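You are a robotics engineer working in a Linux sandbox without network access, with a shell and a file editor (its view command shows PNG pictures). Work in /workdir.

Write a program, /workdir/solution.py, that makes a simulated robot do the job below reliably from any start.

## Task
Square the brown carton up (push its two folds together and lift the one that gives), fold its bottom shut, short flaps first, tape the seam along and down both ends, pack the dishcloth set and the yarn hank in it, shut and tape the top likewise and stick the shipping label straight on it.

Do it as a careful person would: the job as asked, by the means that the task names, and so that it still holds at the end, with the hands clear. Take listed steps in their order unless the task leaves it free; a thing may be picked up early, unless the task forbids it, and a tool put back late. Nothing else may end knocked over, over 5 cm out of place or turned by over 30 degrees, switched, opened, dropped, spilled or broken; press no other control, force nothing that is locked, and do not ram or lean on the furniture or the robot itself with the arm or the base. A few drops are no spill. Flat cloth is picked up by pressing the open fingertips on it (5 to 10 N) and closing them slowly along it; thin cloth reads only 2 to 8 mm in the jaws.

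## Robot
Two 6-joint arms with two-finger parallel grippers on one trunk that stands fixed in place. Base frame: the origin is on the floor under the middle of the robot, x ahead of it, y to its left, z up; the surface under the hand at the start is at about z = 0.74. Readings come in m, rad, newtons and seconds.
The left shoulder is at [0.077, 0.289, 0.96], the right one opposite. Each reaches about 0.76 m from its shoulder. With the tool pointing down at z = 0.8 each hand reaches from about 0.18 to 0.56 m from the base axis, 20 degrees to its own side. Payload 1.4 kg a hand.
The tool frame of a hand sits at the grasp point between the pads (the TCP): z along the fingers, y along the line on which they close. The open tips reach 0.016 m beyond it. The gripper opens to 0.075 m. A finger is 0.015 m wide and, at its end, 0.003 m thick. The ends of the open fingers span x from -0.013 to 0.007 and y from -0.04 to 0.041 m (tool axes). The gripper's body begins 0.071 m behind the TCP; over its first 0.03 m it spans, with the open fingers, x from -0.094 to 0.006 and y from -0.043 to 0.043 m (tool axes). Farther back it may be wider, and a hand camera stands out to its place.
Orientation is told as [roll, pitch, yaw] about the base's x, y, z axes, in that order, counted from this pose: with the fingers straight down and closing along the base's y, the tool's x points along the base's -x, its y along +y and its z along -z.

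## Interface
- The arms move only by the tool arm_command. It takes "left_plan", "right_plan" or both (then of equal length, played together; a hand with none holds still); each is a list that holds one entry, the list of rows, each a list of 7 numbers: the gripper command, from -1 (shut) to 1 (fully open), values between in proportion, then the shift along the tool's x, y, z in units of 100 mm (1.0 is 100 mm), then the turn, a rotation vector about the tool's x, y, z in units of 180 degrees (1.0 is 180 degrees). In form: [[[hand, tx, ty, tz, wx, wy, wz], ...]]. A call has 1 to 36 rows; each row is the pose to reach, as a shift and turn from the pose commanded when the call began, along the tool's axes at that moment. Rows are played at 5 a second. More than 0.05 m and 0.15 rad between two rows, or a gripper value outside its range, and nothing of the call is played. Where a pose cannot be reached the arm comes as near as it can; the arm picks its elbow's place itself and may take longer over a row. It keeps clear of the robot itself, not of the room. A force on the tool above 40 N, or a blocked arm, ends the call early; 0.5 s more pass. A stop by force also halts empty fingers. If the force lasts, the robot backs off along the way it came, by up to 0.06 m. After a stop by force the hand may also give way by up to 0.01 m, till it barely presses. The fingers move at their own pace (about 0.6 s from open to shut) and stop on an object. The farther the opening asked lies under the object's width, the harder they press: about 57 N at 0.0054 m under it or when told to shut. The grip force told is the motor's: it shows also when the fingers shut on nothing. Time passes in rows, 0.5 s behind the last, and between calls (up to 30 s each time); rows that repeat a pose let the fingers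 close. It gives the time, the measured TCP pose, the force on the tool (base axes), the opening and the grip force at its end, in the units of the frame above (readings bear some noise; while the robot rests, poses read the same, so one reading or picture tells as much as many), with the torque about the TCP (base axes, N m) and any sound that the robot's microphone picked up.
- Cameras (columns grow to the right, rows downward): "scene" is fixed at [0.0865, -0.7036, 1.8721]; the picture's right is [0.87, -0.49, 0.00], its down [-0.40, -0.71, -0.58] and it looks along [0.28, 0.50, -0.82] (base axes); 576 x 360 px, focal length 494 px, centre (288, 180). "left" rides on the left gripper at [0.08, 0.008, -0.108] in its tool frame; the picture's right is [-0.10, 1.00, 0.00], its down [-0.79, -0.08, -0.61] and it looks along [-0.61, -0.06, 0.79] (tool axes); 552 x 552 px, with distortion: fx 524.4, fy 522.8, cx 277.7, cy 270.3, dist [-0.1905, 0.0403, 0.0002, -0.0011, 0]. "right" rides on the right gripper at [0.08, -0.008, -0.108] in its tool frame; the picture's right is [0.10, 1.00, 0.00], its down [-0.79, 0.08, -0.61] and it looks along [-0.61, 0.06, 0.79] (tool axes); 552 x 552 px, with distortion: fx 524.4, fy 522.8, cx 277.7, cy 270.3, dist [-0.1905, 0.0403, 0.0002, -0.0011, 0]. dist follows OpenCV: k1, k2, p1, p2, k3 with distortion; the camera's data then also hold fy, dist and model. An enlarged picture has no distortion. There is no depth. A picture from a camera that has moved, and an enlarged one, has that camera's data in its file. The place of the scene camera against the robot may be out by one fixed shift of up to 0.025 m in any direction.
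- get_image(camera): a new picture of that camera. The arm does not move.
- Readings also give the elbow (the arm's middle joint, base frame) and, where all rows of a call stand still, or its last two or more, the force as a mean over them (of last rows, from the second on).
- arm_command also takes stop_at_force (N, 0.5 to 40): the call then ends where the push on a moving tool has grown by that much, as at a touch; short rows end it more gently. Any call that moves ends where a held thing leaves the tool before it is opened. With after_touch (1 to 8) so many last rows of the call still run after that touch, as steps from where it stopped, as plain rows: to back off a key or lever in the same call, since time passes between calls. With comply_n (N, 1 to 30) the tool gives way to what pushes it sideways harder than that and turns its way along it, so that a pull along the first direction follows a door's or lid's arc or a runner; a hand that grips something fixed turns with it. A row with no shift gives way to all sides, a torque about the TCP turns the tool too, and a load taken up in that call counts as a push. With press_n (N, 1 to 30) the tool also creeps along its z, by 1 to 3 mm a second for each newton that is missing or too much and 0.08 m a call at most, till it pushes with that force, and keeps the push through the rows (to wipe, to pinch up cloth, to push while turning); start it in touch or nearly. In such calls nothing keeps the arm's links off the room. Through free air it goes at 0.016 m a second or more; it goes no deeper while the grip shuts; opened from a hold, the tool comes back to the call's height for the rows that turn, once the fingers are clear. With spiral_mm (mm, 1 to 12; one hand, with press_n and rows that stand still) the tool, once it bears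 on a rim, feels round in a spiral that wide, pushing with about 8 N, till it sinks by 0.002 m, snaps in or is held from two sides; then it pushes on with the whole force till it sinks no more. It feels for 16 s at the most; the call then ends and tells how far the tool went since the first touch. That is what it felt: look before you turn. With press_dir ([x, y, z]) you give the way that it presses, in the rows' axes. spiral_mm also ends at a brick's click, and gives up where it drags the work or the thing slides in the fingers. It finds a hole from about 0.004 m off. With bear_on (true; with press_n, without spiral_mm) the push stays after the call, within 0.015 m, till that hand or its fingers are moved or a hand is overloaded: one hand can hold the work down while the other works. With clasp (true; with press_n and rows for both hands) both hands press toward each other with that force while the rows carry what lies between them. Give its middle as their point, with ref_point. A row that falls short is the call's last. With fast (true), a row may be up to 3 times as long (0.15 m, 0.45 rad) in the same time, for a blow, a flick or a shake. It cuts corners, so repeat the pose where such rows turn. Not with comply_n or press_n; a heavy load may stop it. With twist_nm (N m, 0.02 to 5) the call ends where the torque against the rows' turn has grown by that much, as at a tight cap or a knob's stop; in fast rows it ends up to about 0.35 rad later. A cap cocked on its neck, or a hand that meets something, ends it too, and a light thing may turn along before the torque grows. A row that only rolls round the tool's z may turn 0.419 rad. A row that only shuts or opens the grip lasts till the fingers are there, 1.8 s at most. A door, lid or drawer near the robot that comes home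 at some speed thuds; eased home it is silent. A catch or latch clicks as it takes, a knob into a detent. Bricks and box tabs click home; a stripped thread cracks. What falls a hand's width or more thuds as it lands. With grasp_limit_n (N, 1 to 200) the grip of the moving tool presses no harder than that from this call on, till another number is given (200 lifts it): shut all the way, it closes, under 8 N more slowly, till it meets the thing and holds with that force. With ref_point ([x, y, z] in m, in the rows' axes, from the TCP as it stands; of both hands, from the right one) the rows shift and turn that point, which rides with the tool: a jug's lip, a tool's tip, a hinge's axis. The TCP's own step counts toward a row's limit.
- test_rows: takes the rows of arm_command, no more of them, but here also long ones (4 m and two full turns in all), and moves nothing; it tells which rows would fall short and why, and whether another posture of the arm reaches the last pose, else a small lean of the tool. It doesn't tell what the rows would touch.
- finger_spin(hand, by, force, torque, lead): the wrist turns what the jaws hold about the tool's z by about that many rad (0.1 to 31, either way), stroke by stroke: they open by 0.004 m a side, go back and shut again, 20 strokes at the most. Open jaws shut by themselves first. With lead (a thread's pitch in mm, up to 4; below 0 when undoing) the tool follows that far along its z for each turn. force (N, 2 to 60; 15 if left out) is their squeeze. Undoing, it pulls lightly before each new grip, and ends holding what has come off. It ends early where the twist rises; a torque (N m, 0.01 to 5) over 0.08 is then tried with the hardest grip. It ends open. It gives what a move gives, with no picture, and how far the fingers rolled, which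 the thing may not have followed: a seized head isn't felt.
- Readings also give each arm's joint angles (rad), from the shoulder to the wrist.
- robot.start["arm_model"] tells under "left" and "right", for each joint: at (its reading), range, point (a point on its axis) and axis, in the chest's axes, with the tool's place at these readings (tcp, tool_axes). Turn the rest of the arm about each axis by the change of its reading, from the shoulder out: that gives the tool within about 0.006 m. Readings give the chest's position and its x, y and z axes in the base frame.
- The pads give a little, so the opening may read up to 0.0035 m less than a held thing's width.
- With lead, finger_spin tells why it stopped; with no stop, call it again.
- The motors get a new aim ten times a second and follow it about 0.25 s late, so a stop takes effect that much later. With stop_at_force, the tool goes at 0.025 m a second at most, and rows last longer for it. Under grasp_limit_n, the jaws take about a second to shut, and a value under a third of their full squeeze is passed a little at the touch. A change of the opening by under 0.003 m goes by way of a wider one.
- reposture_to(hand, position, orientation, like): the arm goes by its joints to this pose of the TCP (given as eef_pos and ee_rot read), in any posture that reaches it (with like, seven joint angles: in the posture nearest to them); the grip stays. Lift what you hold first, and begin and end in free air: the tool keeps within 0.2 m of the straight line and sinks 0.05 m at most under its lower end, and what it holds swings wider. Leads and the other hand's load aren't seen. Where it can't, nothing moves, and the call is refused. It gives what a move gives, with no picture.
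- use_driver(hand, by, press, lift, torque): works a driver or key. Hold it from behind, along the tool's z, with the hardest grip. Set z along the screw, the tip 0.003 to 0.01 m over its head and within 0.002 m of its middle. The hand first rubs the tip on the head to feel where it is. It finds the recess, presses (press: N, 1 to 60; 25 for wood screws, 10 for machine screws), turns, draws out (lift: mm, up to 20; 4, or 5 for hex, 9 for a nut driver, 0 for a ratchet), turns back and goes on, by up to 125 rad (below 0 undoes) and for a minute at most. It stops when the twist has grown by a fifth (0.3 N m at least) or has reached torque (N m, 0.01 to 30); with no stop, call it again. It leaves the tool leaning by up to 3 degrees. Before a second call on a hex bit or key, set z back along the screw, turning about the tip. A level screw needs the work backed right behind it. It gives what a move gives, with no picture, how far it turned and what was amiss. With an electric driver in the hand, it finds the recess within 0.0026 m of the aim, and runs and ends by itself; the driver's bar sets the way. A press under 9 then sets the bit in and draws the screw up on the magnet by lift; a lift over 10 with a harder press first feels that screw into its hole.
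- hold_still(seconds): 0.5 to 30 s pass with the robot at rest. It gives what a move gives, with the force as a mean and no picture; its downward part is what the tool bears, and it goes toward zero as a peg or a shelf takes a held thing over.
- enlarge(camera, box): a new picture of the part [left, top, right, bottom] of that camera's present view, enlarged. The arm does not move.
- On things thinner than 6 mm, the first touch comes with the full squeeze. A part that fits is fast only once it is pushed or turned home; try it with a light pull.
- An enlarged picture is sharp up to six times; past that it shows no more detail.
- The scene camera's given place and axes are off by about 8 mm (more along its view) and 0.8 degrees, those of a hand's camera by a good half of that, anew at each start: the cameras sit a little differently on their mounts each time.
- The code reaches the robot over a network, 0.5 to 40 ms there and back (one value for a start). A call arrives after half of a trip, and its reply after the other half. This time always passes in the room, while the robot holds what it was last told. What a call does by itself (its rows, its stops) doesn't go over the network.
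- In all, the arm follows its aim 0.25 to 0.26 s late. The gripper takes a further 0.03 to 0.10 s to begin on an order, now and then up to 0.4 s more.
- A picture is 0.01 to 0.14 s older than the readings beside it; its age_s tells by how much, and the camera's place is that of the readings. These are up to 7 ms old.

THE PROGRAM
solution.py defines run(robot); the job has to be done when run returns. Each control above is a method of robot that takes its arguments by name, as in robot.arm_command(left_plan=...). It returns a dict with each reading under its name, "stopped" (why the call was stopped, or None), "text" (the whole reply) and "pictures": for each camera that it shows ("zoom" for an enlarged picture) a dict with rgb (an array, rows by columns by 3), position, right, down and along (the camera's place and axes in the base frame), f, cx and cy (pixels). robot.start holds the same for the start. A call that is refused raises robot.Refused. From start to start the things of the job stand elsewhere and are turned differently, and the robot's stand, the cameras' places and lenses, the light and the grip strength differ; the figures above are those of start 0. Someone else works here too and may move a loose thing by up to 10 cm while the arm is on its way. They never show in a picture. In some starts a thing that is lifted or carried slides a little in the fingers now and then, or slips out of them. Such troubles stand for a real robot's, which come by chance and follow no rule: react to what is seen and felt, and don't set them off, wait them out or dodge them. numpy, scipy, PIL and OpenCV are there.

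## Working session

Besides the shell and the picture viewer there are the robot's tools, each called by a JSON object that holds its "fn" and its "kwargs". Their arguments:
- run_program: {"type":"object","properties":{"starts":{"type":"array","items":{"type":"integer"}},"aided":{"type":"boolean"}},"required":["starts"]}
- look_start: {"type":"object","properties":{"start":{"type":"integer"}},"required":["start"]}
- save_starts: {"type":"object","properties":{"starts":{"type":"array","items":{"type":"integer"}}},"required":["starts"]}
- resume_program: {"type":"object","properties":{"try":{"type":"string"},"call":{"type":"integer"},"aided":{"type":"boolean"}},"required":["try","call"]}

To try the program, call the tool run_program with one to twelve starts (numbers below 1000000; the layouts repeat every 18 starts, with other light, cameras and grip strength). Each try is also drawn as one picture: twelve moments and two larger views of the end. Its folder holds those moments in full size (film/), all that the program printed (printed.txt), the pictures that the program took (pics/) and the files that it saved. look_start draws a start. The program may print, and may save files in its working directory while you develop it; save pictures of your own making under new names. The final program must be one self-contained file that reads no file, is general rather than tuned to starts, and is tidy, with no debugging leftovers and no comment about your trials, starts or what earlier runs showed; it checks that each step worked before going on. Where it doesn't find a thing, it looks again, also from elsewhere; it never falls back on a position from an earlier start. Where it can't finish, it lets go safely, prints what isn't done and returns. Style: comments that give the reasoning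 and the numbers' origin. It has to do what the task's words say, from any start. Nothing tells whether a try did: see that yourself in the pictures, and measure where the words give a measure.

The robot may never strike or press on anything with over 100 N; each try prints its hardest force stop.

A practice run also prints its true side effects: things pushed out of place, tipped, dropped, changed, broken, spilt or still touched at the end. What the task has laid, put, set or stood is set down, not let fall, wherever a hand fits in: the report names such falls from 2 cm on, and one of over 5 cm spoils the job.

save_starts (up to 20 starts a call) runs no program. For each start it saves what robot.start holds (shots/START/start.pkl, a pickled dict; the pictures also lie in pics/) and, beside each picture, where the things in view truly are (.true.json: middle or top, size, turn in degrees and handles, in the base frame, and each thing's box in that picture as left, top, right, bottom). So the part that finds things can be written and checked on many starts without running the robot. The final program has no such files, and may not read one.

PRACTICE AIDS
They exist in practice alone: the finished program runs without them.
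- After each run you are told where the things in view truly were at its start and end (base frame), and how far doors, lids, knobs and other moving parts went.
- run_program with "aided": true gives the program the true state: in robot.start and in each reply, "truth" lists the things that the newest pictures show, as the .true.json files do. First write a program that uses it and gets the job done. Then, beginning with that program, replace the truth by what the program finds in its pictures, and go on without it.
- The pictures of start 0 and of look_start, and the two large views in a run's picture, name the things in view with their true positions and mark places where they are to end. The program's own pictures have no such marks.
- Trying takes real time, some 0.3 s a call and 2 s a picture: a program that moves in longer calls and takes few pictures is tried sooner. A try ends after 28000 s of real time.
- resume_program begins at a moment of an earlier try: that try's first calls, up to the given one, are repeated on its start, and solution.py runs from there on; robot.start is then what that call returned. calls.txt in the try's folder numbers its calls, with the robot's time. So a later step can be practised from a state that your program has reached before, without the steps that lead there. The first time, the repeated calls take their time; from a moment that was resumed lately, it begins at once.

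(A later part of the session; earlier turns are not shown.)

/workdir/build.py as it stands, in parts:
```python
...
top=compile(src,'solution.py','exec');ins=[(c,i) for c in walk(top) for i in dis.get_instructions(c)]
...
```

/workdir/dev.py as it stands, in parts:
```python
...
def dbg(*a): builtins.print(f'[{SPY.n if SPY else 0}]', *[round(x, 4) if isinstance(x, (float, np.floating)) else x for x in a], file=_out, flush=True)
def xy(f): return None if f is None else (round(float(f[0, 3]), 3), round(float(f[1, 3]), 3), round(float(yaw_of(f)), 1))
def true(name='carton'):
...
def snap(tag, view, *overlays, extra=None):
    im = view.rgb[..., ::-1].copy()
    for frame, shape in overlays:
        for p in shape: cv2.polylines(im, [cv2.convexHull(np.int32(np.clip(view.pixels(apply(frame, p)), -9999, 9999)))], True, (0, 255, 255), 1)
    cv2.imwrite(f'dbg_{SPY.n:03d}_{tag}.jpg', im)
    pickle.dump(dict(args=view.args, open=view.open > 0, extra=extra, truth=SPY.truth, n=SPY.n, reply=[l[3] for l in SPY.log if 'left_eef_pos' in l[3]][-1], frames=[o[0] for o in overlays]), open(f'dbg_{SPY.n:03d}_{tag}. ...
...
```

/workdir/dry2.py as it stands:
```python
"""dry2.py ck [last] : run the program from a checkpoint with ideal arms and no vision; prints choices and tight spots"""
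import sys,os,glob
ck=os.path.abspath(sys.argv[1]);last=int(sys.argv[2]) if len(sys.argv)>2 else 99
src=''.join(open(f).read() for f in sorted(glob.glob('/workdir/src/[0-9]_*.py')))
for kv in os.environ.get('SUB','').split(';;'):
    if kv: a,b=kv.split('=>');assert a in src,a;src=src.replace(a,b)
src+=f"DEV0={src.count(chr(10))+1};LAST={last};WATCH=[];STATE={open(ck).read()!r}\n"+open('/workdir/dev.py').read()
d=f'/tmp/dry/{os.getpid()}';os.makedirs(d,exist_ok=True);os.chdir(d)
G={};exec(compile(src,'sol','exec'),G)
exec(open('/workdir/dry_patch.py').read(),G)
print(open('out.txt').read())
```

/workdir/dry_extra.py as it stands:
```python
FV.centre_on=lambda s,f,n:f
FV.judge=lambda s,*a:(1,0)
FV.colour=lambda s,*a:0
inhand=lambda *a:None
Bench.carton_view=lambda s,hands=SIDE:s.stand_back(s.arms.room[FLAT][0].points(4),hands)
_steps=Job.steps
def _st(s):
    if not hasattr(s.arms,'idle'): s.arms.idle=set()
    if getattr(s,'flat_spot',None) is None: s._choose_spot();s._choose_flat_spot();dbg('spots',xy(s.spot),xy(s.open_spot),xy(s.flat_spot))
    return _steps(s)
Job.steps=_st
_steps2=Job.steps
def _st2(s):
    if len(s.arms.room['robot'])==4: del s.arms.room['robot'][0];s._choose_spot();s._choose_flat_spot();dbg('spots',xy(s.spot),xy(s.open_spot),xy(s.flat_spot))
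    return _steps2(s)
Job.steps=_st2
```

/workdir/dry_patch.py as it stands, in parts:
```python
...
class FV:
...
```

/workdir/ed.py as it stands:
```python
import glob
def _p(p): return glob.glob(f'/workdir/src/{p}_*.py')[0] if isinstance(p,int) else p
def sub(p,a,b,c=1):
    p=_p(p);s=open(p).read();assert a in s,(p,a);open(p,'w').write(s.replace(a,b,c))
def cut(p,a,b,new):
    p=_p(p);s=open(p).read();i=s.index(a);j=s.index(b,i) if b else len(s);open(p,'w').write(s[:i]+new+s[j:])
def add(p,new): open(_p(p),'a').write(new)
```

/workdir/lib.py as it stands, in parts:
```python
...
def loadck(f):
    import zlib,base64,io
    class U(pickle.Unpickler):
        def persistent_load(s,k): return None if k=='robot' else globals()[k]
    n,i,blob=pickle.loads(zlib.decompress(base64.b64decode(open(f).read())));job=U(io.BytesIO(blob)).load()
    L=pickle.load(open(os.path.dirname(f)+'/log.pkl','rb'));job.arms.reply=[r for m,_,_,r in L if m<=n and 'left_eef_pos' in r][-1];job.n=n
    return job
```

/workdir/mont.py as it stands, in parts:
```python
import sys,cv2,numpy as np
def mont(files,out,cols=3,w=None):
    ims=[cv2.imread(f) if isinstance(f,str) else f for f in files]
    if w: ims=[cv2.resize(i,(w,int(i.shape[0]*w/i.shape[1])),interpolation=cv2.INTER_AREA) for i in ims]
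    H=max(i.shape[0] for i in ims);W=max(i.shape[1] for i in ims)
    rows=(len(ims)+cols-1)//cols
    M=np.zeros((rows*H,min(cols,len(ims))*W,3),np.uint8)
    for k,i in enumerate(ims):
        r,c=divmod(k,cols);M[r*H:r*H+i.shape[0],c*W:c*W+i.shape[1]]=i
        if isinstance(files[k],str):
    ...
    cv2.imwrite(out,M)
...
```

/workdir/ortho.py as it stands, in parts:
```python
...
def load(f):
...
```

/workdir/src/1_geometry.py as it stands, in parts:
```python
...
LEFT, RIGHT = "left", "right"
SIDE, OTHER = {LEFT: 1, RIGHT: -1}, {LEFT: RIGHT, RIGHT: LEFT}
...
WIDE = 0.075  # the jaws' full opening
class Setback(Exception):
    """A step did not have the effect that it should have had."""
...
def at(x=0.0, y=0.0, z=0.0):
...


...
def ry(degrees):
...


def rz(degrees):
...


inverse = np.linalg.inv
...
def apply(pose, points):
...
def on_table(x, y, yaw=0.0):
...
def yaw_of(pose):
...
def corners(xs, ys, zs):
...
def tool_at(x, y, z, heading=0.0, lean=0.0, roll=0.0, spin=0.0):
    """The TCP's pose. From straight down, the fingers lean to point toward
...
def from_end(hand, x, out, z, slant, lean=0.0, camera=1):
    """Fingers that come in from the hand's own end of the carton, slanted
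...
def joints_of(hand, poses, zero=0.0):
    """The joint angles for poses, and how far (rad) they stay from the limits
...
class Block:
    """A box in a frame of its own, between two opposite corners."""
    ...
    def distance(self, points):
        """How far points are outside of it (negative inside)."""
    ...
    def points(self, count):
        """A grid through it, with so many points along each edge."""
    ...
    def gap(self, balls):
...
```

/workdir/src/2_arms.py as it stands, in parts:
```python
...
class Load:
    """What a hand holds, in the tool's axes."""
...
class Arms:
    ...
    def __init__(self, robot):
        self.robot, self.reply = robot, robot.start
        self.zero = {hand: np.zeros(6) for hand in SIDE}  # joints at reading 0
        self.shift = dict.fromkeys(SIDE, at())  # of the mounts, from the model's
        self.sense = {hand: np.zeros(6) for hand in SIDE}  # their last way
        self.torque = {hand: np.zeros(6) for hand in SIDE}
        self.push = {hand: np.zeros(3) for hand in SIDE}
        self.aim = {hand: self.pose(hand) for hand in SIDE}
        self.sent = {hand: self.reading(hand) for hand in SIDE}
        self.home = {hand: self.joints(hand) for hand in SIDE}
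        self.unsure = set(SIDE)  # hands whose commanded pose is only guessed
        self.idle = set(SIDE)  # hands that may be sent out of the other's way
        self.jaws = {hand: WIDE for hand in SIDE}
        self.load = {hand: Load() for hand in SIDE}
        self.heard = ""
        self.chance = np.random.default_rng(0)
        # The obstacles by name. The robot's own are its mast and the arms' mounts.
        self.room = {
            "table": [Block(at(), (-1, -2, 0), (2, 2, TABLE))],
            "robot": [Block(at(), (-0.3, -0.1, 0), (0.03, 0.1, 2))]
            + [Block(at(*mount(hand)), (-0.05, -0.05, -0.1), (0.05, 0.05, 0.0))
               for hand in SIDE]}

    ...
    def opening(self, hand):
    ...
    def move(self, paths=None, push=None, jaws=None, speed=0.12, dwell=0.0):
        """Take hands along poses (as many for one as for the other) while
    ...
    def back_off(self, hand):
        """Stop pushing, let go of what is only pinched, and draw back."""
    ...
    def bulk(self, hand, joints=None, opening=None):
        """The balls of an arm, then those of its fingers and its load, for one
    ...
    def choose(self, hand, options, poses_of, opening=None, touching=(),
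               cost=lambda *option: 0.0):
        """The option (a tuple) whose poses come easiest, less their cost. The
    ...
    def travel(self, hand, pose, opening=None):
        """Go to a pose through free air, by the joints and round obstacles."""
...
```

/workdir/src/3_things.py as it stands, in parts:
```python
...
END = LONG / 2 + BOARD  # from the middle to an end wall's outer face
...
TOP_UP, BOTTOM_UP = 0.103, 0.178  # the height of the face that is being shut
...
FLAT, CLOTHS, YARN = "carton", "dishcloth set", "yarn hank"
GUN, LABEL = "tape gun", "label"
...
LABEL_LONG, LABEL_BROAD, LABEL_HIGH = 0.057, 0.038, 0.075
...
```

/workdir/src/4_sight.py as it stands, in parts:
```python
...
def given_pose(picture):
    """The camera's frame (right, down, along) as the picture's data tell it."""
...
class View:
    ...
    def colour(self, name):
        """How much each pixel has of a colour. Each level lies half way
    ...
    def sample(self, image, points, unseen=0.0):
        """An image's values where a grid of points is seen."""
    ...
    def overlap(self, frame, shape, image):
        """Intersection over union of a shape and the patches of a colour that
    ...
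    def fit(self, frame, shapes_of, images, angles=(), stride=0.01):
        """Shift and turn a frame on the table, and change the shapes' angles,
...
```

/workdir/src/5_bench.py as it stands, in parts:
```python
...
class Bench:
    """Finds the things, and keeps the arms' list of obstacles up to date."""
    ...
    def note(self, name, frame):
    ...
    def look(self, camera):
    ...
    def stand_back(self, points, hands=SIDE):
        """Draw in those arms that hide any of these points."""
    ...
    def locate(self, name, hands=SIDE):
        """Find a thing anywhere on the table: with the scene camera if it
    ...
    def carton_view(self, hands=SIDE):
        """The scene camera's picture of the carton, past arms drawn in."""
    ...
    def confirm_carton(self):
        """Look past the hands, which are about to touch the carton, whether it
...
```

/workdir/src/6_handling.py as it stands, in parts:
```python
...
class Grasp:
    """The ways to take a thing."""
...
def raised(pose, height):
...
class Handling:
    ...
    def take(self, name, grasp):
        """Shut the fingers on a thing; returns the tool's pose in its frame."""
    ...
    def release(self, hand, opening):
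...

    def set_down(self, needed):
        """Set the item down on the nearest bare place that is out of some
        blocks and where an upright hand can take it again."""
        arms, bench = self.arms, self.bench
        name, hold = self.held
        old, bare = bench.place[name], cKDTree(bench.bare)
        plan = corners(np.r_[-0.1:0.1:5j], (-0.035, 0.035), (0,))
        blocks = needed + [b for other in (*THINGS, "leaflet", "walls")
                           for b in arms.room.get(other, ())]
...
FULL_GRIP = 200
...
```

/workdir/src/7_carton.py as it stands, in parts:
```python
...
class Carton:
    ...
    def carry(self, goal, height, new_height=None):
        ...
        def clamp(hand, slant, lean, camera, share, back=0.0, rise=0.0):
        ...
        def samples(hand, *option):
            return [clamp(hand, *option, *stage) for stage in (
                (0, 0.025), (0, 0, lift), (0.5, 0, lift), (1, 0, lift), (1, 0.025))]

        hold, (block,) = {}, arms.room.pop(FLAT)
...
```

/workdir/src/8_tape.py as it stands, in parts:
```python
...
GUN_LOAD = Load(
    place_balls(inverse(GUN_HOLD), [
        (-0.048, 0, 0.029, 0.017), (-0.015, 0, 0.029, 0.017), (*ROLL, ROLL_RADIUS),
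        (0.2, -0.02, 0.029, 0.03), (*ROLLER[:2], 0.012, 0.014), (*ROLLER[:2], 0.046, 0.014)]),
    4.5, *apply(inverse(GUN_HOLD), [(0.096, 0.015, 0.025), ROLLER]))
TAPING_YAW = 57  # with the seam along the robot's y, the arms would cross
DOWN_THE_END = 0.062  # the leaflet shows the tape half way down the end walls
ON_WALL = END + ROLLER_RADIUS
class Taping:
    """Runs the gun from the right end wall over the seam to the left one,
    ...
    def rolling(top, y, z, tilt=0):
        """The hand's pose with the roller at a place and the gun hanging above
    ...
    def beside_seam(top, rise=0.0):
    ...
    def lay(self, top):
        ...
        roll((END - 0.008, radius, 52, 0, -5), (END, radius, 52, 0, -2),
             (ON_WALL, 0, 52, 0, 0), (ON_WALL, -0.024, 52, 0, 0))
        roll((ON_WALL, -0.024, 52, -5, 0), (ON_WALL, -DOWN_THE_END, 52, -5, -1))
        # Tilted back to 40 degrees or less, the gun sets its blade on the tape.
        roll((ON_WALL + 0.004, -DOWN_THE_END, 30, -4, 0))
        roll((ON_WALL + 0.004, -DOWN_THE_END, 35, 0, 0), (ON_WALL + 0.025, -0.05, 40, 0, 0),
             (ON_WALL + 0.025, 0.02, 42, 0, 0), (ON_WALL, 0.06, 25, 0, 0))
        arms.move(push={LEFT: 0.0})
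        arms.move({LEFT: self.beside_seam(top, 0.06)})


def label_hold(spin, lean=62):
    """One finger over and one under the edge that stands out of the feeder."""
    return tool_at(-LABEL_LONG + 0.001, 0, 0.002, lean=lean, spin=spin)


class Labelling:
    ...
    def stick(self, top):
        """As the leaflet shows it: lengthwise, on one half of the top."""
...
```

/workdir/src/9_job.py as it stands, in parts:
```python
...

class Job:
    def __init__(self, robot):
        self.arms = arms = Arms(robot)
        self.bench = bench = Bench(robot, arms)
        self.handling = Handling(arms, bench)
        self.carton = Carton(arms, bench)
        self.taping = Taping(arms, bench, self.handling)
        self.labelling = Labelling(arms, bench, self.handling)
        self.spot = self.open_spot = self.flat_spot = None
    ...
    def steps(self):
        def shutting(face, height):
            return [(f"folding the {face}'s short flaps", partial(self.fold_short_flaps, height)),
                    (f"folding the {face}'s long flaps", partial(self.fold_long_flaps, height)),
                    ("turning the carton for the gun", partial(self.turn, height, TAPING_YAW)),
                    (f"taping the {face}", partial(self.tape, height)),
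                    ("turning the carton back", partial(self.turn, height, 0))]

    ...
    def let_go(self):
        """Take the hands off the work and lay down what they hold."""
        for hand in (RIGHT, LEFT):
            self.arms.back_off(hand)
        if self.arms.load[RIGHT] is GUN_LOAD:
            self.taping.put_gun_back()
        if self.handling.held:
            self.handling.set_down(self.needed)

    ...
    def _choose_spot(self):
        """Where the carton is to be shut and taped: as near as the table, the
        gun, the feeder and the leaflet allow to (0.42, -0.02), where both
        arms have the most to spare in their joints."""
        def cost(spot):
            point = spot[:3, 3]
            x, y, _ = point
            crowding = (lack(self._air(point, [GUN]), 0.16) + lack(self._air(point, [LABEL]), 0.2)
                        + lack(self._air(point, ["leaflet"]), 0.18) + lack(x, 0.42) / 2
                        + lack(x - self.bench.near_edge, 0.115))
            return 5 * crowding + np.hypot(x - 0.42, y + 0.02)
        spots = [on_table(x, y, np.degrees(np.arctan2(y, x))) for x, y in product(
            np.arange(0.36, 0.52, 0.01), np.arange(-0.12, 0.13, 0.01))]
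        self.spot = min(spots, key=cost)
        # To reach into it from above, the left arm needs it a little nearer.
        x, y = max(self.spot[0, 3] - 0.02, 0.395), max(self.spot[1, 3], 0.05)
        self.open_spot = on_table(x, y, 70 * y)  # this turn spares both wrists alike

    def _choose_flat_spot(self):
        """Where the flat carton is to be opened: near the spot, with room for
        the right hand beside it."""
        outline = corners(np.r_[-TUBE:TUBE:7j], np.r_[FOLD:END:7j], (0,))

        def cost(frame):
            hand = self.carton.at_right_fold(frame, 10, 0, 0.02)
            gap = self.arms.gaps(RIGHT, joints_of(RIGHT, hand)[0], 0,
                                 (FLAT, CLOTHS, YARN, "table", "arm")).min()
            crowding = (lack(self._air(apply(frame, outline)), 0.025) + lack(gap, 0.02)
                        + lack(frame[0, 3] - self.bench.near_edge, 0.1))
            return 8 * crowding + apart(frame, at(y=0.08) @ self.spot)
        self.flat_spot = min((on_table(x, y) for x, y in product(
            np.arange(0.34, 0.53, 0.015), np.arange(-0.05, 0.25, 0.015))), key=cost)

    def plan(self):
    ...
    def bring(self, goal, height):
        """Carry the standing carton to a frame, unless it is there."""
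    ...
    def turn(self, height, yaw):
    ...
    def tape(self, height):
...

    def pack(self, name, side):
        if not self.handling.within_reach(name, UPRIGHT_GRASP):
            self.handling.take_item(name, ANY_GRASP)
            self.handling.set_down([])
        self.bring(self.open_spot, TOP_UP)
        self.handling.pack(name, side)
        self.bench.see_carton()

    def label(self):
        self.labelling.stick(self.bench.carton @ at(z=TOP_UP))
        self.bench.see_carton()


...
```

View /workdir/v/a.png

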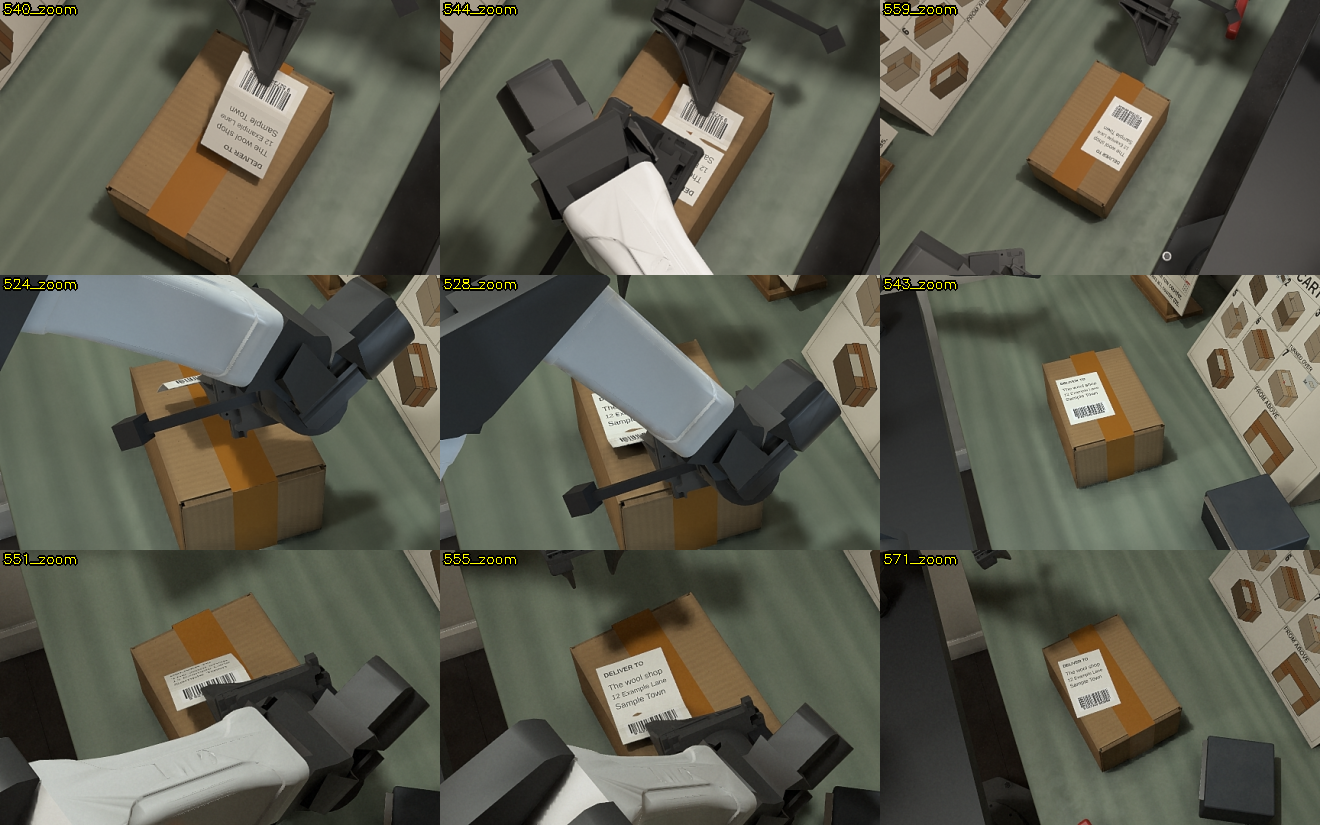

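```bash
cd /workdir && cat > /tmp/e.py <<'E'
from ed import *
cut(8,'def label_hold(spin',None,'''    def covered(self, top):
        """Whether each hand's camera sees tape down its end wall and along its
        half of the seam: tape is a deeper orange than the board beside it."""
        arms, across, contrasts = self.arms, np.linspace(-0.07, 0.07, 29), []
        for hand, side in SIDE.items():
            arms.travel(hand, top @ from_end(hand, 0.02, 0.15, 0.05, 25, 15, -1), WIDE)
            view = self.bench.look(hand)
            lines = np.array([corners(across, (side * y,), (z,)) for y, z in (
                (END, -0.03), (END, -0.015), (0.095, 0), (0.055, 0), (0.015, 0))])
            orange = view.sample(view.red + view.yellow, apply(top, lines))
            contrasts += list(np.median(orange[:, abs(across) < 0.018], 1)
                              - np.percentile(orange[:, abs(across) > 0.038], 65, 1))
            snap('tape', view, (top, lines))  # dev
        dbg('tape', np.array(contrasts))  # dev
        return True  # dev
        return min(contrasts) > 0.12


def label_hold(spin, lean=62):
    """One finger over and one under the edge that stands out of the feeder."""
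    return tool_at(-LABEL_LONG + 0.001, 0, 0.002, lean=lean, spin=spin)


def label_way(spin):
    return [at(x, 0, LABEL_HIGH + z) @ label_hold(spin)
            for x, z in ((-0.035, 0.06), (-0.03, 0), (0, 0))]


LABEL_SHEET = corners((-LABEL_LONG, LABEL_LONG), (-LABEL_BROAD, LABEL_BROAD), (0,))
# For either way round that the hand may hold the label, the carton's turn at
# which the wrist can lay it lengthwise.
LABELLING_YAW = {-90: 0, 90: -25}


class Labelling:
    """Sticks the label on as the leaflet shows it: lengthwise, on the near
    half of the top."""

    def __init__(self, arms, bench, handling):
        self.arms, self.bench, self.handling = arms, bench, handling

    def best_spin(self):
        return self.arms.choose(
            RIGHT, product(LABELLING_YAW), lambda spin: self.bench.place[LABEL] @ label_way(spin),
            0.03, (LABEL,), lambda spin: spin / 400)[0]

    @property
    def place(self):
        return self.bench.carton @ at(-0.02, 0, TOP_UP) @ rz(90)

    def pressing(self, x, rise=0.0):
        return self.place @ rz(-90) @ from_end(LEFT, 0, x, rise, 25, 15, -1)

    def skew_in_hand(self, rise):
        """How the hanging label is turned between the pads, which slope at 32
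        degrees. Its weight bends it some 13 degrees more."""
        def sheet(droop):
            return [[apply(ry(droop) @ at(LABEL_LONG), LABEL_SHEET)]]

        view, pads = self.bench.look(LEFT), at(-LABEL_LONG) @ ry(32)
        frame, white = self.place @ at(z=rise) @ pads, view.colour("white")
        seen, droop = view.fit(frame, sheet, [white], (13,))
        dbg('skew', xy(inverse(frame) @ seen), droop, view.overlap(seen, sheet(*droop)[0], white), true(LABEL), xy(self.bench.carton)); snap('held', view, (seen, sheet(*droop)[0]))  # dev
        if view.overlap(seen, sheet(*droop)[0], white) < 0.5:
            raise Setback("the label is not in the fingers")
        return pads @ rz(yaw_of(inverse(frame) @ seen)) @ inverse(pads)

    def lay(self, spin):
        """The right hand lowers the label till its far end lies on the top,
        and lets go once the left one has pressed that end on."""
        arms, bench, skew = self.arms, self.bench, at()

        def laying(x, rise):
            return self.place @ at(x, 0, rise) @ inverse(skew) @ label_hold(spin, 58)

        hold = self.handling.take(LABEL, Grasp([(0, label_way(spin))], 0.03, (-1, 0.004), FULL_GRIP))
        bench.note(LABEL, bench.place[LABEL])  # the feeder stays
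        arms.move({RIGHT: bench.place[LABEL] @ at(-0.02, 0, 0.1) @ hold}, speed=0.05)
        arms.load[RIGHT] = Load([(0, 0, 0.065, 0.05)])
        arms.travel(LEFT, self.pressing(0.13, 0.1), WIDE)
        arms.travel(RIGHT, laying(0, 0.1))
        bench.confirm_carton()
        skew = self.skew_in_hand(0.1)
        arms.move({RIGHT: [laying(0, 0.1), laying(0, 0.018)]}, jaws={LEFT: 0.04}, speed=0.03)
        bench.look(LEFT); dbg('laid', true(LABEL))  # dev
        arms.move({LEFT: [self.pressing(0.03, 0.03), self.pressing(0.03)]},
                  {LEFT: [(0, 0, 0), (0, 0, -6)]}, speed=0.05, dwell=0.6)
        self.handling.release(RIGHT, 0.015)
        arms.move({RIGHT: [laying(-0.045, 0.033), laying(-0.07, 0.07)]}, speed=0.04)

    def press_on(self):
        arms, bench = self.arms, self.bench
        for x in (0.0, -0.04, 0.04):
            arms.move({LEFT: [arms.aim[LEFT], raised(arms.aim[LEFT], 0.025), self.pressing(x, 0.025)]})
            arms.move({LEFT: self.pressing(x)}, {LEFT: (0, 0, -8)}, speed=0.05, dwell=0.6)
        arms.move({LEFT: [arms.aim[LEFT], raised(arms.aim[LEFT], 0.06)]})
        view = bench.carton_view()
        view.open[:] = 1
        white = view.colour("white")
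        seen, _ = view.fit(self.place, lambda: [[LABEL_SHEET]], [white])
        dbg('label', xy(inverse(self.place) @ seen), view.overlap(seen, [LABEL_SHEET], white), true(LABEL), true()); snap('label', view, (seen, [LABEL_SHEET]))  # dev


''')
sub(8,'''        arms.move({LEFT: self.beside_seam(top, 0.06)})


''','''        arms.move({LEFT: self.beside_seam(top, 0.06)})

''')
sub(9,'''("turning the carton back", partial(self.turn, height, 0))]''','''(f"checking the {face}'s tape", partial(self.check_tape, height))]''')
sub(9,'''        self.labelling.stick(self.bench.carton @ at(z=TOP_UP))
''','''        spin = self.labelling.best_spin()
        self.turn(TOP_UP, LABELLING_YAW[spin])
        self.labelling.lay(spin)
        self.labelling.press_on()
''')
sub(9,'''    def pack(self, name, side):''','''    def check_tape(self, height):
        self.turn(height, 0)
        if not self.taping.covered(self.bench.carton @ at(z=height)):
            self.turn(height, TAPING_YAW)
            self.tape(height)
            raise Setback("the tape had a gap, and another strip has been laid")

    def pack(self, name, side):''')
E
python3 /tmp/e.py; cat >> dry_extra.py <<'E'
Labelling.skew_in_hand=lambda s,r:at()
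FV.red=FV.yellow=0;FV.sample=lambda s,i,p:np.zeros(p.shape[:2]);FV.open=np.ones(1);FV.fit=lambda s,f,*a:(f,0);FV.overlap=lambda s,*a:1
Bench.carton_view=lambda s,hands=SIDE:(s.stand_back(s.arms.room[FLAT][0].points(4),hands),FV())[1]
E
python3 build.py; (python3 dry2.py runs/063_start14/ck6 > /tmp/d14 2>&1 &  python3 dry2.py runs/063_start17/ck15 > /tmp/d17 2>&1; wait); grep -hE "WARN|TIGHT|spots|best_|FAIL|Error|line|gun_back" /tmp/d14 /tmp/d17 | cut -c1-170
```

```text
UNKNOWN lastindex _play 480
UNKNOWN cost calibration 1026
[226] spots (0.42, -0.02, -2.7) (0.4, 0.05, 3.5) (0.4, 0.085, 0.0)
[240]  choose _best_way:1349 r [0.667, (0.036, -0.003, 4.5)] spare 0.52 gap 0.007 beam 0.1s
[259]  choose put_gun_back:1846 r [0.0, 0.024] spare 0.32 gap 0.015 beam 0.1s
[289] WARN choose carry:1682 r [45.0, 45.0, 1.0] spare 0.07 gap 0.003 label 0.2s
[300]  choose _best_way:1349 l [0.0, (0.0, 0.0, -0.0)] spare 0.72 gap 0.029 beam 0.0s
[300]  choose _best_way:1349 l [0.0, (0.0, 0.0, -0.0)] spare 0.72 gap 0.029 beam 0.0s
[312]  choose _best_way:1349 l [0.0, (0.0, 0.0, 180.0)] spare 0.57 gap 0.031 robot 0.0s
[312]  choose _best_way:1349 l [0.0, (0.0, 0.0, 180.0)] spare 0.57 gap 0.031 robot 0.0s
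[331] WARN choose easiest:1756 l [-12.0] spare 0.01 gap 0.000 carton 0.0s
[354] WARN route attempt:2058>turn:2173>bring:2168>carry:1687>travel:563 left carton -0.0007 ends -0.0007 33 1.0159
[361] WARN route attempt:2058>turn:2173>bring:2170>stand_back:1101>park:578>travel:563 left carton -0.0012 ends -0.0007 17 0.8134
[368]  choose _best_way:1349 r [0.0, (0.036, 0.0, -0.0)] spare 0.32 gap 0.015 beam 0.1s
[388]  choose put_gun_back:1846 r [0.0, 0.012] spare 0.36 gap 0.027 beam 0.1s
[407]  choose best_spin:1955 r [90.0] spare 0.17 gap 0.008 beam 0.0s
[417]  choose _best_way:1349 r [0.0, (-0.056, 0.0, -90.0)] spare 0.17 gap 0.008 beam 0.0s
[436] TIGHT 7 take_gun:1834>take:1379 right spare 0.52  gap 0.007 beam
[436] TIGHT 7 lay:1902>roll:1887 right spare 0.87  gap 0.003 arm
[436] TIGHT 7 lay:1903>roll:1887 right spare 0.76  gap -0.003 robot
[436] TIGHT 7 lay:1905>roll:1887 right spare 0.76  gap -0.003 robot
[436] TIGHT 7 lay:1907>roll:1887 right spare 0.78  gap 0.001 robot
[436] TIGHT 7 lay:1908>roll:1887 right spare 0.79  gap 0.005 robot
[436] TIGHT 10 tumble:2158>carry:1707 right spare 0.06  gap 0.004 label
[436] TIGHT 14 fold_long_flaps:2182>fold_long_flaps:1776 left spare -0.01 [0.57 0.01 2.   0.77 1.39 1.95] gap 0.052 robot
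[436] TIGHT 14 fold_long_flaps:2182>fold_long_flaps:1777 left spare -0.01 [0.57 0.05 2.12 0.61 1.39 1.95] gap 0.055 robot
[436] TIGHT 14 fold_long_flaps:2182>fold_long_flaps:1782 left spare 0.03 [0.55 0.08 2.09 0.62 1.38 1.95] gap 0.044 robot
[436] TIGHT 16 lay:1902>roll:1887 right spare 0.66  gap 0.003 arm
[436] TIGHT 16 lay:1903>roll:1887 right spare 0.65  gap -0.003 robot
[436] TIGHT 16 lay:1905>roll:1887 right spare 0.49  gap -0.014 beam
[436] TIGHT 16 lay:1907>roll:1887 right spare 0.51  gap -0.011 beam
[436] TIGHT 16 lay:1908>roll:1887 right spare 0.63  gap 0.003 robot
[436] TIGHT 18 label:2212>lay:1990 right spare 0.22  gap -0.000 label
[436] TIGHT 18 label:2212>lay:1998 left spare 0.38  gap -0.013 arm
[398] spots (0.42, 0.04, 5.4) (0.4, 0.05, 3.5) (0.37, 0.13, 0.0)
[398] WARN choose carry:1682 l [25.0, -6.0, -1.0] spare 0.57 gap 0.004 beam 0.3s
[398] WARN choose carry:1682 r [15.0, 54.0, 1.0] spare 0.16 gap 0.002 label 0.2s
[398] WARN route attempt:2058>turn:2173>bring:2168>carry:1687>travel:563 left carton -0.0007 ends -0.0007 33 1.027
[406] WARN route attempt:2058>turn:2173>bring:2170>stand_back:1101>park:578>travel:563 left carton -0.002 ends -0.0007 27 1.17
[413]  choose _best_way:1349 r [0.0, (0.036, 0.0, -0.0)] spare 0.60 gap 0.028 tape gun 0.1s
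[433]  choose put_gun_back:1846 r [0.0, 0.0] spare 0.60 gap 0.047 robot 0.1s
[453] WARN choose best_spin:1955 r [90.0] spare 0.53 gap -0.034 carton 0.0s
[462] WARN choose _best_way:1349 r [0.0, (-0.056, 0.0, -90.0)] spare 0.53 gap -0.036 carton 0.0s
[481] TIGHT 15 bring:2168>carry:1704 right spare 0.16  gap -0.016 label
[481] TIGHT 15 bring:2168>carry:1706 right spare 0.69  gap 0.007 label
[481] TIGHT 15 bring:2168>carry:1707 left spare 0.58  gap 0.004 beam
[481] TIGHT 15 bring:2168>carry:1707 right spare 0.60  gap 0.003 label
[481] TIGHT 15 park:578>travel:564 left spare 0.11  gap 0.006 beam
[481] TIGHT 16 lay:1902>roll:1887 right spare 0.76  gap 0.003 arm
[481] TIGHT 16 lay:1903>roll:1887 right spare 0.66  gap -0.007 robot
[481] TIGHT 16 lay:1905>roll:1887 right spare 0.51  gap -0.008 beam
[481] TIGHT 16 lay:1907>roll:1887 right spare 0.53  gap -0.004 beam
[481] TIGHT 16 lay:1908>roll:1887 right spare 0.71  gap -0.001 robot
[481] TIGHT 17 bring:2168>carry:1704 right spare 0.21  gap 0.008 label
[481] TIGHT 18 park:578>travel:564 right spare 0.03 [ 0.45 -0.11  2.61 -0.21  0.98 -2.03] gap 0.045 robot
[481] TIGHT 18 label:2212>lay:1990 right spare 0.55  gap -0.000 label
[481] TIGHT 18 label:2212>lay:1998 left spare 0.38  gap -0.013 arm
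[481] TIGHT 18 label:2212>lay:2001 right spare 0.03 [ 0.48 -0.09  2.65 -0.28  0.96 -2.03] gap 0.051 robot
```

```bash
cd /workdir && cat > /tmp/a1.py <<'E'
from lib import *
job=loadck('runs/063_start17/ck15');a=job.arms;b=job.bench;a.load[RIGHT]=GUN_LOAD
for H in (TOP_UP,BOTTOM_UP):
 for sp in ((.42,-.02,-2.7),(.42,.04,5.4),(.43,.04,0)):
  top=on_table(*sp)@rz(57)@at(z=H)
  for st in ((END,.012,52),(ON_WALL,-.024,52),(ON_WALL,-DOWN_THE_END,52)):
    q=joints_of(RIGHT,Taping.rolling(top,*st))[0];B=a.bulk(RIGHT,q,.022)
    o=[]
    for bl in a.room['robot'][1:3]+[BEAM]:
        d=bl.distance(B[:,:3])-B[:,3];o+=['%.3f'%d.min(),d.argmin(),B[d.argmin()]]
    print(H,sp[1],*o)
E
python3 /tmp/a1.py
```

```text
0.103 -0.02 0.003 6 [ 0.073 -0.093  1.148  0.04 ] 0.119 33 [0.118 0.145 1.042 0.014] 0.055 22 [0.183 0.006 0.971 0.02 ]
0.103 -0.02 -0.003 5 [ 0.067 -0.102  1.169  0.04 ] 0.091 45 [0.154 0.171 1.02  0.017] 0.018 22 [0.173 0.013 0.935 0.02 ]
0.103 -0.02 -0.003 4 [ 0.067 -0.1    1.193  0.04 ] 0.076 45 [0.154 0.171 0.982 0.017] -0.007 22 [0.173 0.013 0.897 0.02 ]
0.103 0.04 -0.000 6 [ 0.07  -0.082  1.147  0.04 ] 0.102 45 [0.14  0.186 1.056 0.017] 0.054 22 [0.182 0.032 0.971 0.02 ]
0.103 0.04 -0.007 5 [ 0.063 -0.094  1.167  0.04 ] 0.068 45 [0.129 0.192 1.02  0.017] 0.017 22 [0.171 0.038 0.935 0.02 ]
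0.103 0.04 -0.007 4 [ 0.063 -0.093  1.191  0.04 ] 0.048 45 [0.129 0.192 0.982 0.017] -0.009 22 [0.171 0.038 0.897 0.02 ]
0.103 0.04 0.006 5 [ 0.076 -0.09   1.185  0.04 ] 0.087 33 [0.121 0.191 1.042 0.014] 0.058 22 [0.192 0.055 0.971 0.02 ]
0.103 0.04 -0.000 4 [ 0.07  -0.099  1.207  0.04 ] 0.055 33 [0.111 0.198 1.006 0.014] 0.021 22 [0.182 0.061 0.935 0.02 ]
0.103 0.04 0.001 4 [ 0.071 -0.074  1.185  0.04 ] 0.039 33 [0.111 0.198 0.968 0.014] 0.002 22 [0.182 0.061 0.897 0.02 ]
0.178 -0.02 0.004 6 [ 0.072 -0.115  1.199  0.04 ] 0.173 32 [0.13  0.13  1.102 0.014] 0.115 0 [ 0.062 -0.274  1.06   0.045]
0.178 -0.02 -0.003 6 [ 0.067 -0.099  1.175  0.04 ] 0.140 29 [0.141 0.144 1.063 0.011] 0.091 22 [0.173 0.013 1.01  0.02 ]
0.178 -0.02 -0.003 6 [ 0.067 -0.087  1.149  0.04 ] 0.114 33 [0.108 0.152 1.043 0.014] 0.053 22 [0.173 0.013 0.972 0.02 ]
0.178 0.04 -0.001 6 [ 0.069 -0.104  1.198  0.04 ] 0.155 23 [0.201 0.178 1.069 0.004] 0.115 0 [ 0.061 -0.27   1.06   0.045]
0.178 0.04 -0.007 6 [ 0.063 -0.089  1.174  0.04 ] 0.123 26 [0.153 0.163 1.047 0.008] 0.091 22 [0.171 0.038 1.01  0.02 ]
0.178 0.04 -0.007 6 [ 0.063 -0.078  1.147  0.04 ] 0.095 46 [0.152 0.18  1.036 0.017] 0.053 22 [0.171 0.038 0.972 0.02 ]
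0.178 0.04 0.007 6 [ 0.077 -0.072  1.196  0.04 ] 0.145 31 [0.146 0.161 1.087 0.014] 0.113 0 [ 0.063 -0.258  1.058  0.045]
0.178 0.04 -0.000 5 [ 0.07  -0.101  1.206  0.04 ] 0.111 31 [0.136 0.168 1.051 0.014] 0.092 22 [0.182 0.061 1.01  0.02 ]
0.178 0.04 0.000 5 [ 0.07  -0.085  1.185  0.04 ] 0.082 32 [0.123 0.183 1.028 0.014] 0.055 22 [0.182 0.061 0.972 0.02 ]
```

```bash
cd /workdir && cat > /tmp/e.py <<'E'
from ed import *
cut(8,'    def best_spin(self):','    @property','''    def plan(self, spot):
        """Which way round to hold the label, and where near a spot the carton
        has to stand for that, out of the hand's way to the feeder."""
        def poses(spin):
            return self.bench.place[LABEL] @ label_way(spin)

        arms, (block,) = self.arms, self.arms.room.pop(FLAT)
        spin, = arms.choose(RIGHT, product(LABELLING_YAW), poses, 0.03, (LABEL, "arm"),
                            lambda spin: spin / 400)
        arms.room[FLAT] = [block]
        balls = arms.bulk(RIGHT, joints_of(RIGHT, poses(spin))[0], 0.03)
        goals = [at(y=y) @ spot @ rz(LABELLING_YAW[spin]) for y in np.arange(0, 0.09, 0.02)]
        return spin, max(goals, key=lambda goal: min(
            Block(goal, block.low, block.high).gap(balls).min(), 0.012))

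''')
sub(9,'''        spin = self.labelling.best_spin()
        self.turn(TOP_UP, LABELLING_YAW[spin])
''','''        spin, goal = self.labelling.plan(self.spot)
        self.bring(goal, TOP_UP)
''')
sub(7,'''            return [clamp(hand, *option, *stage) for stage in (
                (0, 0.025), (0, 0, lift), (0.5, 0, lift), (1, 0, lift), (1, 0.025))]
''','''            stages = [(0, 0.025), (1, 0.025)] + [(share, 0, lift) for share in shares[::3]]
            return [clamp(hand, *option, *stage) for stage in stages]
''')
E
python3 /tmp/e.py; cat > /tmp/a1.py <<'E'
from lib import *
p=pickle.load(open('shots/14/start.pkl','rb'))['pictures']['scene'];P=given_pose(p)
def hit(u,v,z):
    r=P[:3,:3]@[(u-p['cx'])/p['f'],(v-p['cy'])/p['f'],1];return P[:3,3]+r*(z-P[2,3])/r[2]
print(hit(68,232,.89),hit(42,236,.89),hit(113,122,.89),hit(262,358,.89),hit(220,245,.89),hit(272,358,.74))
E
python3 /tmp/a1.py; python3 dry2.py runs/063_start17/ck15 2>&1 | grep -hE "WARN|TIGHT|spots|best_|FAIL|Error|line|plan" | cut -c1-170
```

```text
[-0.053 -0.031  0.89 ] [-0.089 -0.025  0.89 ] [0.048 0.255 0.89 ] [ 0.148 -0.337  0.89 ] [ 0.152 -0.143  0.89 ] [ 0.187 -0.257  0.74 ]
[398] spots (0.42, 0.04, 5.4) (0.4, 0.05, 3.5) (0.37, 0.13, 0.0)
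[398] WARN choose carry:1682 l [25.0, -6.0, -1.0] spare 0.57 gap 0.004 beam 0.5s
[398] WARN choose carry:1682 r [15.0, 30.0, 1.0] spare 0.01 gap 0.015 label 0.4s
[398] WARN route attempt:2068>turn:2183>bring:2178>carry:1687>travel:563 left carton -0.0007 ends -0.0007 33 1.4769
[412]  choose _best_way:1349 r [0.0, (0.036, 0.0, -0.0)] spare 0.60 gap 0.028 tape gun 0.1s
[452]  choose plan:1961 r [90.0] spare 0.53 gap 0.032 robot 0.0s
[461]  choose _best_way:1349 r [0.0, (-0.056, 0.0, -90.0)] spare 0.53 gap 0.014 carton 0.0s
[480] TIGHT 15 bring:2178>carry:1707 left spare 0.58  gap 0.004 beam
[480] TIGHT 15 bring:2178>carry:1707 right spare 0.00 [0.3  1.45 0.24 1.27 1.02 0.77] gap 0.020 robot
[480] TIGHT 15 park:578>travel:564 left spare 0.26  gap 0.006 beam
[480] TIGHT 15 park:578>travel:564 right spare 0.01 [0.27 1.38 0.27 1.27 1.03 0.76] gap 0.022 robot
[480] TIGHT 16 lay:1902>roll:1887 right spare 0.76  gap 0.003 arm
[480] TIGHT 16 lay:1903>roll:1887 right spare 0.66  gap -0.007 robot
[480] TIGHT 16 lay:1905>roll:1887 right spare 0.51  gap -0.008 beam
[480] TIGHT 16 lay:1907>roll:1887 right spare 0.53  gap -0.004 beam
[480] TIGHT 16 lay:1908>roll:1887 right spare 0.71  gap -0.001 robot
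[480] TIGHT 17 bring:2178>carry:1704 right spare 0.21  gap 0.008 label
[480] TIGHT 18 label:2222>lay:2000 right spare 0.55  gap -0.000 label
[480] TIGHT 18 label:2222>lay:2008 left spare 0.19  gap -0.013 arm
```

```bash
cd /workdir && cat > /tmp/e.py <<'E'
from ed import *
sub(2,"(-0.3, -0.1, 0), (0.03, 0.1, 2)","(-0.3, -0.08, 0), (0.0, 0.08, 2)")
sub(9,'''on_table(x, y, np.degrees(np.arctan2(y, x))) for x, y in product(''','''on_table(x, y) for x, y in product(''')
sub(8,"TAPING_YAW = 57","TAPING_YAW = 55")
sub(8,"{-90: 0, 90: -25}","{-90: 0, 90: -27}")
sub(9,'''            self.arms.back_off(hand)
        if''','''            self.arms.back_off(hand)
        self.handling.find_what_slipped()
        if''')
sub(6,'''    def set_down(self, needed):''','''    def find_what_slipped(self):
        """Jaws that have shut all the way have lost their load."""
        for hand, name in ((LEFT, self.held and self.held[0]), (RIGHT, GUN)):
            if self.arms.load[hand].weight and self.arms.opening(hand) < 0.01:
                self.release(hand, WIDE)
                self.bench.locate(name)

    def set_down(self, needed):''')
E
python3 /tmp/e.py; sed -i "s/del s.arms.room\['robot'\]\[0\]/del s.arms.room['robot'][:2]/" dry_extra.py; python3 dry2.py runs/063_start17/ck15 2>&1 | grep -hE "WARN|TIGHT|spots|best_|FAIL|Error|line|plan" | cut -c1-170; python3 build.py
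```

```text
[398] spots (0.42, 0.04, 0.0) (0.4, 0.05, 3.5) (0.37, 0.13, 0.0)
[398] WARN route attempt:2075>turn:2191>bring:2186>carry:1694>travel:563 left carton -0.0007 ends -0.0007 33 1.3999
[413]  choose _best_way:1349 r [0.0, (0.036, 0.0, -0.0)] spare 0.60 gap 0.028 tape gun 0.1s
[452]  choose plan:1968 r [90.0] spare 0.53 gap 0.032 robot 0.0s
[462]  choose _best_way:1349 r [0.0, (-0.056, 0.0, -90.0)] spare 0.53 gap 0.024 carton 0.0s
[481] TIGHT 16 lay:1909>roll:1894 right spare 0.84  gap 0.003 arm
[481] TIGHT 16 lay:1910>roll:1894 right spare 0.76  gap -0.009 arm
[481] TIGHT 16 lay:1912>roll:1894 right spare 0.63  gap -0.006 beam
[481] TIGHT 16 lay:1914>roll:1894 right spare 0.65  gap -0.003 beam
[481] TIGHT 16 lay:1915>roll:1894 right spare 0.79  gap -0.014 arm
[481] TIGHT 18 label:2230>lay:2007 right spare 0.55  gap -0.000 label
[481] TIGHT 18 lay:2009>travel:564 left spare 0.02 [-0.    0.41  1.43  1.28  1.07 -2.03] gap 0.047 robot
[481] TIGHT 18 label:2230>lay:2013 left spare 0.02 [-0.    0.41  1.43  1.28  1.07 -2.03] gap 0.047 robot
[481] TIGHT 18 label:2230>lay:2015 left spare 0.04 [ 0.02  0.4   1.47  1.24  1.07 -2.02] gap -0.013 arm
UNKNOWN lastindex _play 480
UNKNOWN cost calibration 1026
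```

```bash
cd /workdir && cat > /tmp/e.py <<'E'
from ed import *
sub(9,'''on_table(x, y) for x, y in product(
            np.arange(0.36''','''facing(x, y) for x, y in product(
            np.arange(0.36''')
sub(9,'''        x, y = max(self.spot[0, 3] - 0.02, 0.395), max(self.spot[1, 3], 0.05)
        self.open_spot = on_table(x, y, 70 * y)  # this turn spares both wrists alike
''','''        self.open_spot = facing(max(self.spot[0, 3] - 0.02, 0.395), max(self.spot[1, 3], 0.05))
''')
sub(9,'''class Job:''','''def facing(x, y):
    """A place for the carton, turned so that it spares both wrists alike."""
    return on_table(x, y, 75 * y)


class Job:''')
sub(8,"TAPING_YAW = 55","TAPING_YAW = 56")
sub(8,"return self.place @ rz(-90) @ from_end(LEFT, 0, x, rise, 25, 15, -1)","""half_turn = rz(-90 - yaw_of(self.bench.carton) / 2)  # spares the wrist
        return self.place @ at(x) @ half_turn @ from_end(LEFT, 0, 0, rise, 25, 15, -1)""")
E
python3 /tmp/e.py; python3 dry2.py runs/063_start17/ck15 2>&1 | grep -hE "WARN|TIGHT|spots|best_|FAIL|Error|line|plan" | cut -c1-170; python3 build.py
```

```text
[398] spots (0.42, 0.04, 3.0) (0.4, 0.05, 3.7) (0.37, 0.13, 0.0)
[398] WARN route attempt:2081>turn:2196>bring:2191>carry:1694>travel:563 left carton -0.0007 ends -0.0007 33 1.1915
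[412]  choose _best_way:1349 r [0.0, (0.036, 0.0, -0.0)] spare 0.60 gap 0.028 tape gun 0.1s
[451]  choose plan:1968 r [90.0] spare 0.53 gap 0.032 robot 0.0s
[461]  choose _best_way:1349 r [0.0, (-0.056, 0.0, -90.0)] spare 0.53 gap 0.028 carton 0.0s
[480] TIGHT 16 lay:1909>roll:1894 right spare 0.80  gap 0.003 arm
[480] TIGHT 16 lay:1912>roll:1894 right spare 0.56  gap -0.008 beam
[480] TIGHT 16 lay:1914>roll:1894 right spare 0.58  gap -0.004 beam
[480] TIGHT 16 lay:1915>roll:1894 right spare 0.75  gap 0.005 beam
[480] TIGHT 18 label:2235>lay:2008 right spare 0.55  gap -0.000 label
[480] TIGHT 18 label:2235>lay:2016 left spare 0.29  gap -0.016 arm
UNKNOWN lastindex _play 480
UNKNOWN cost calibration 1026
```

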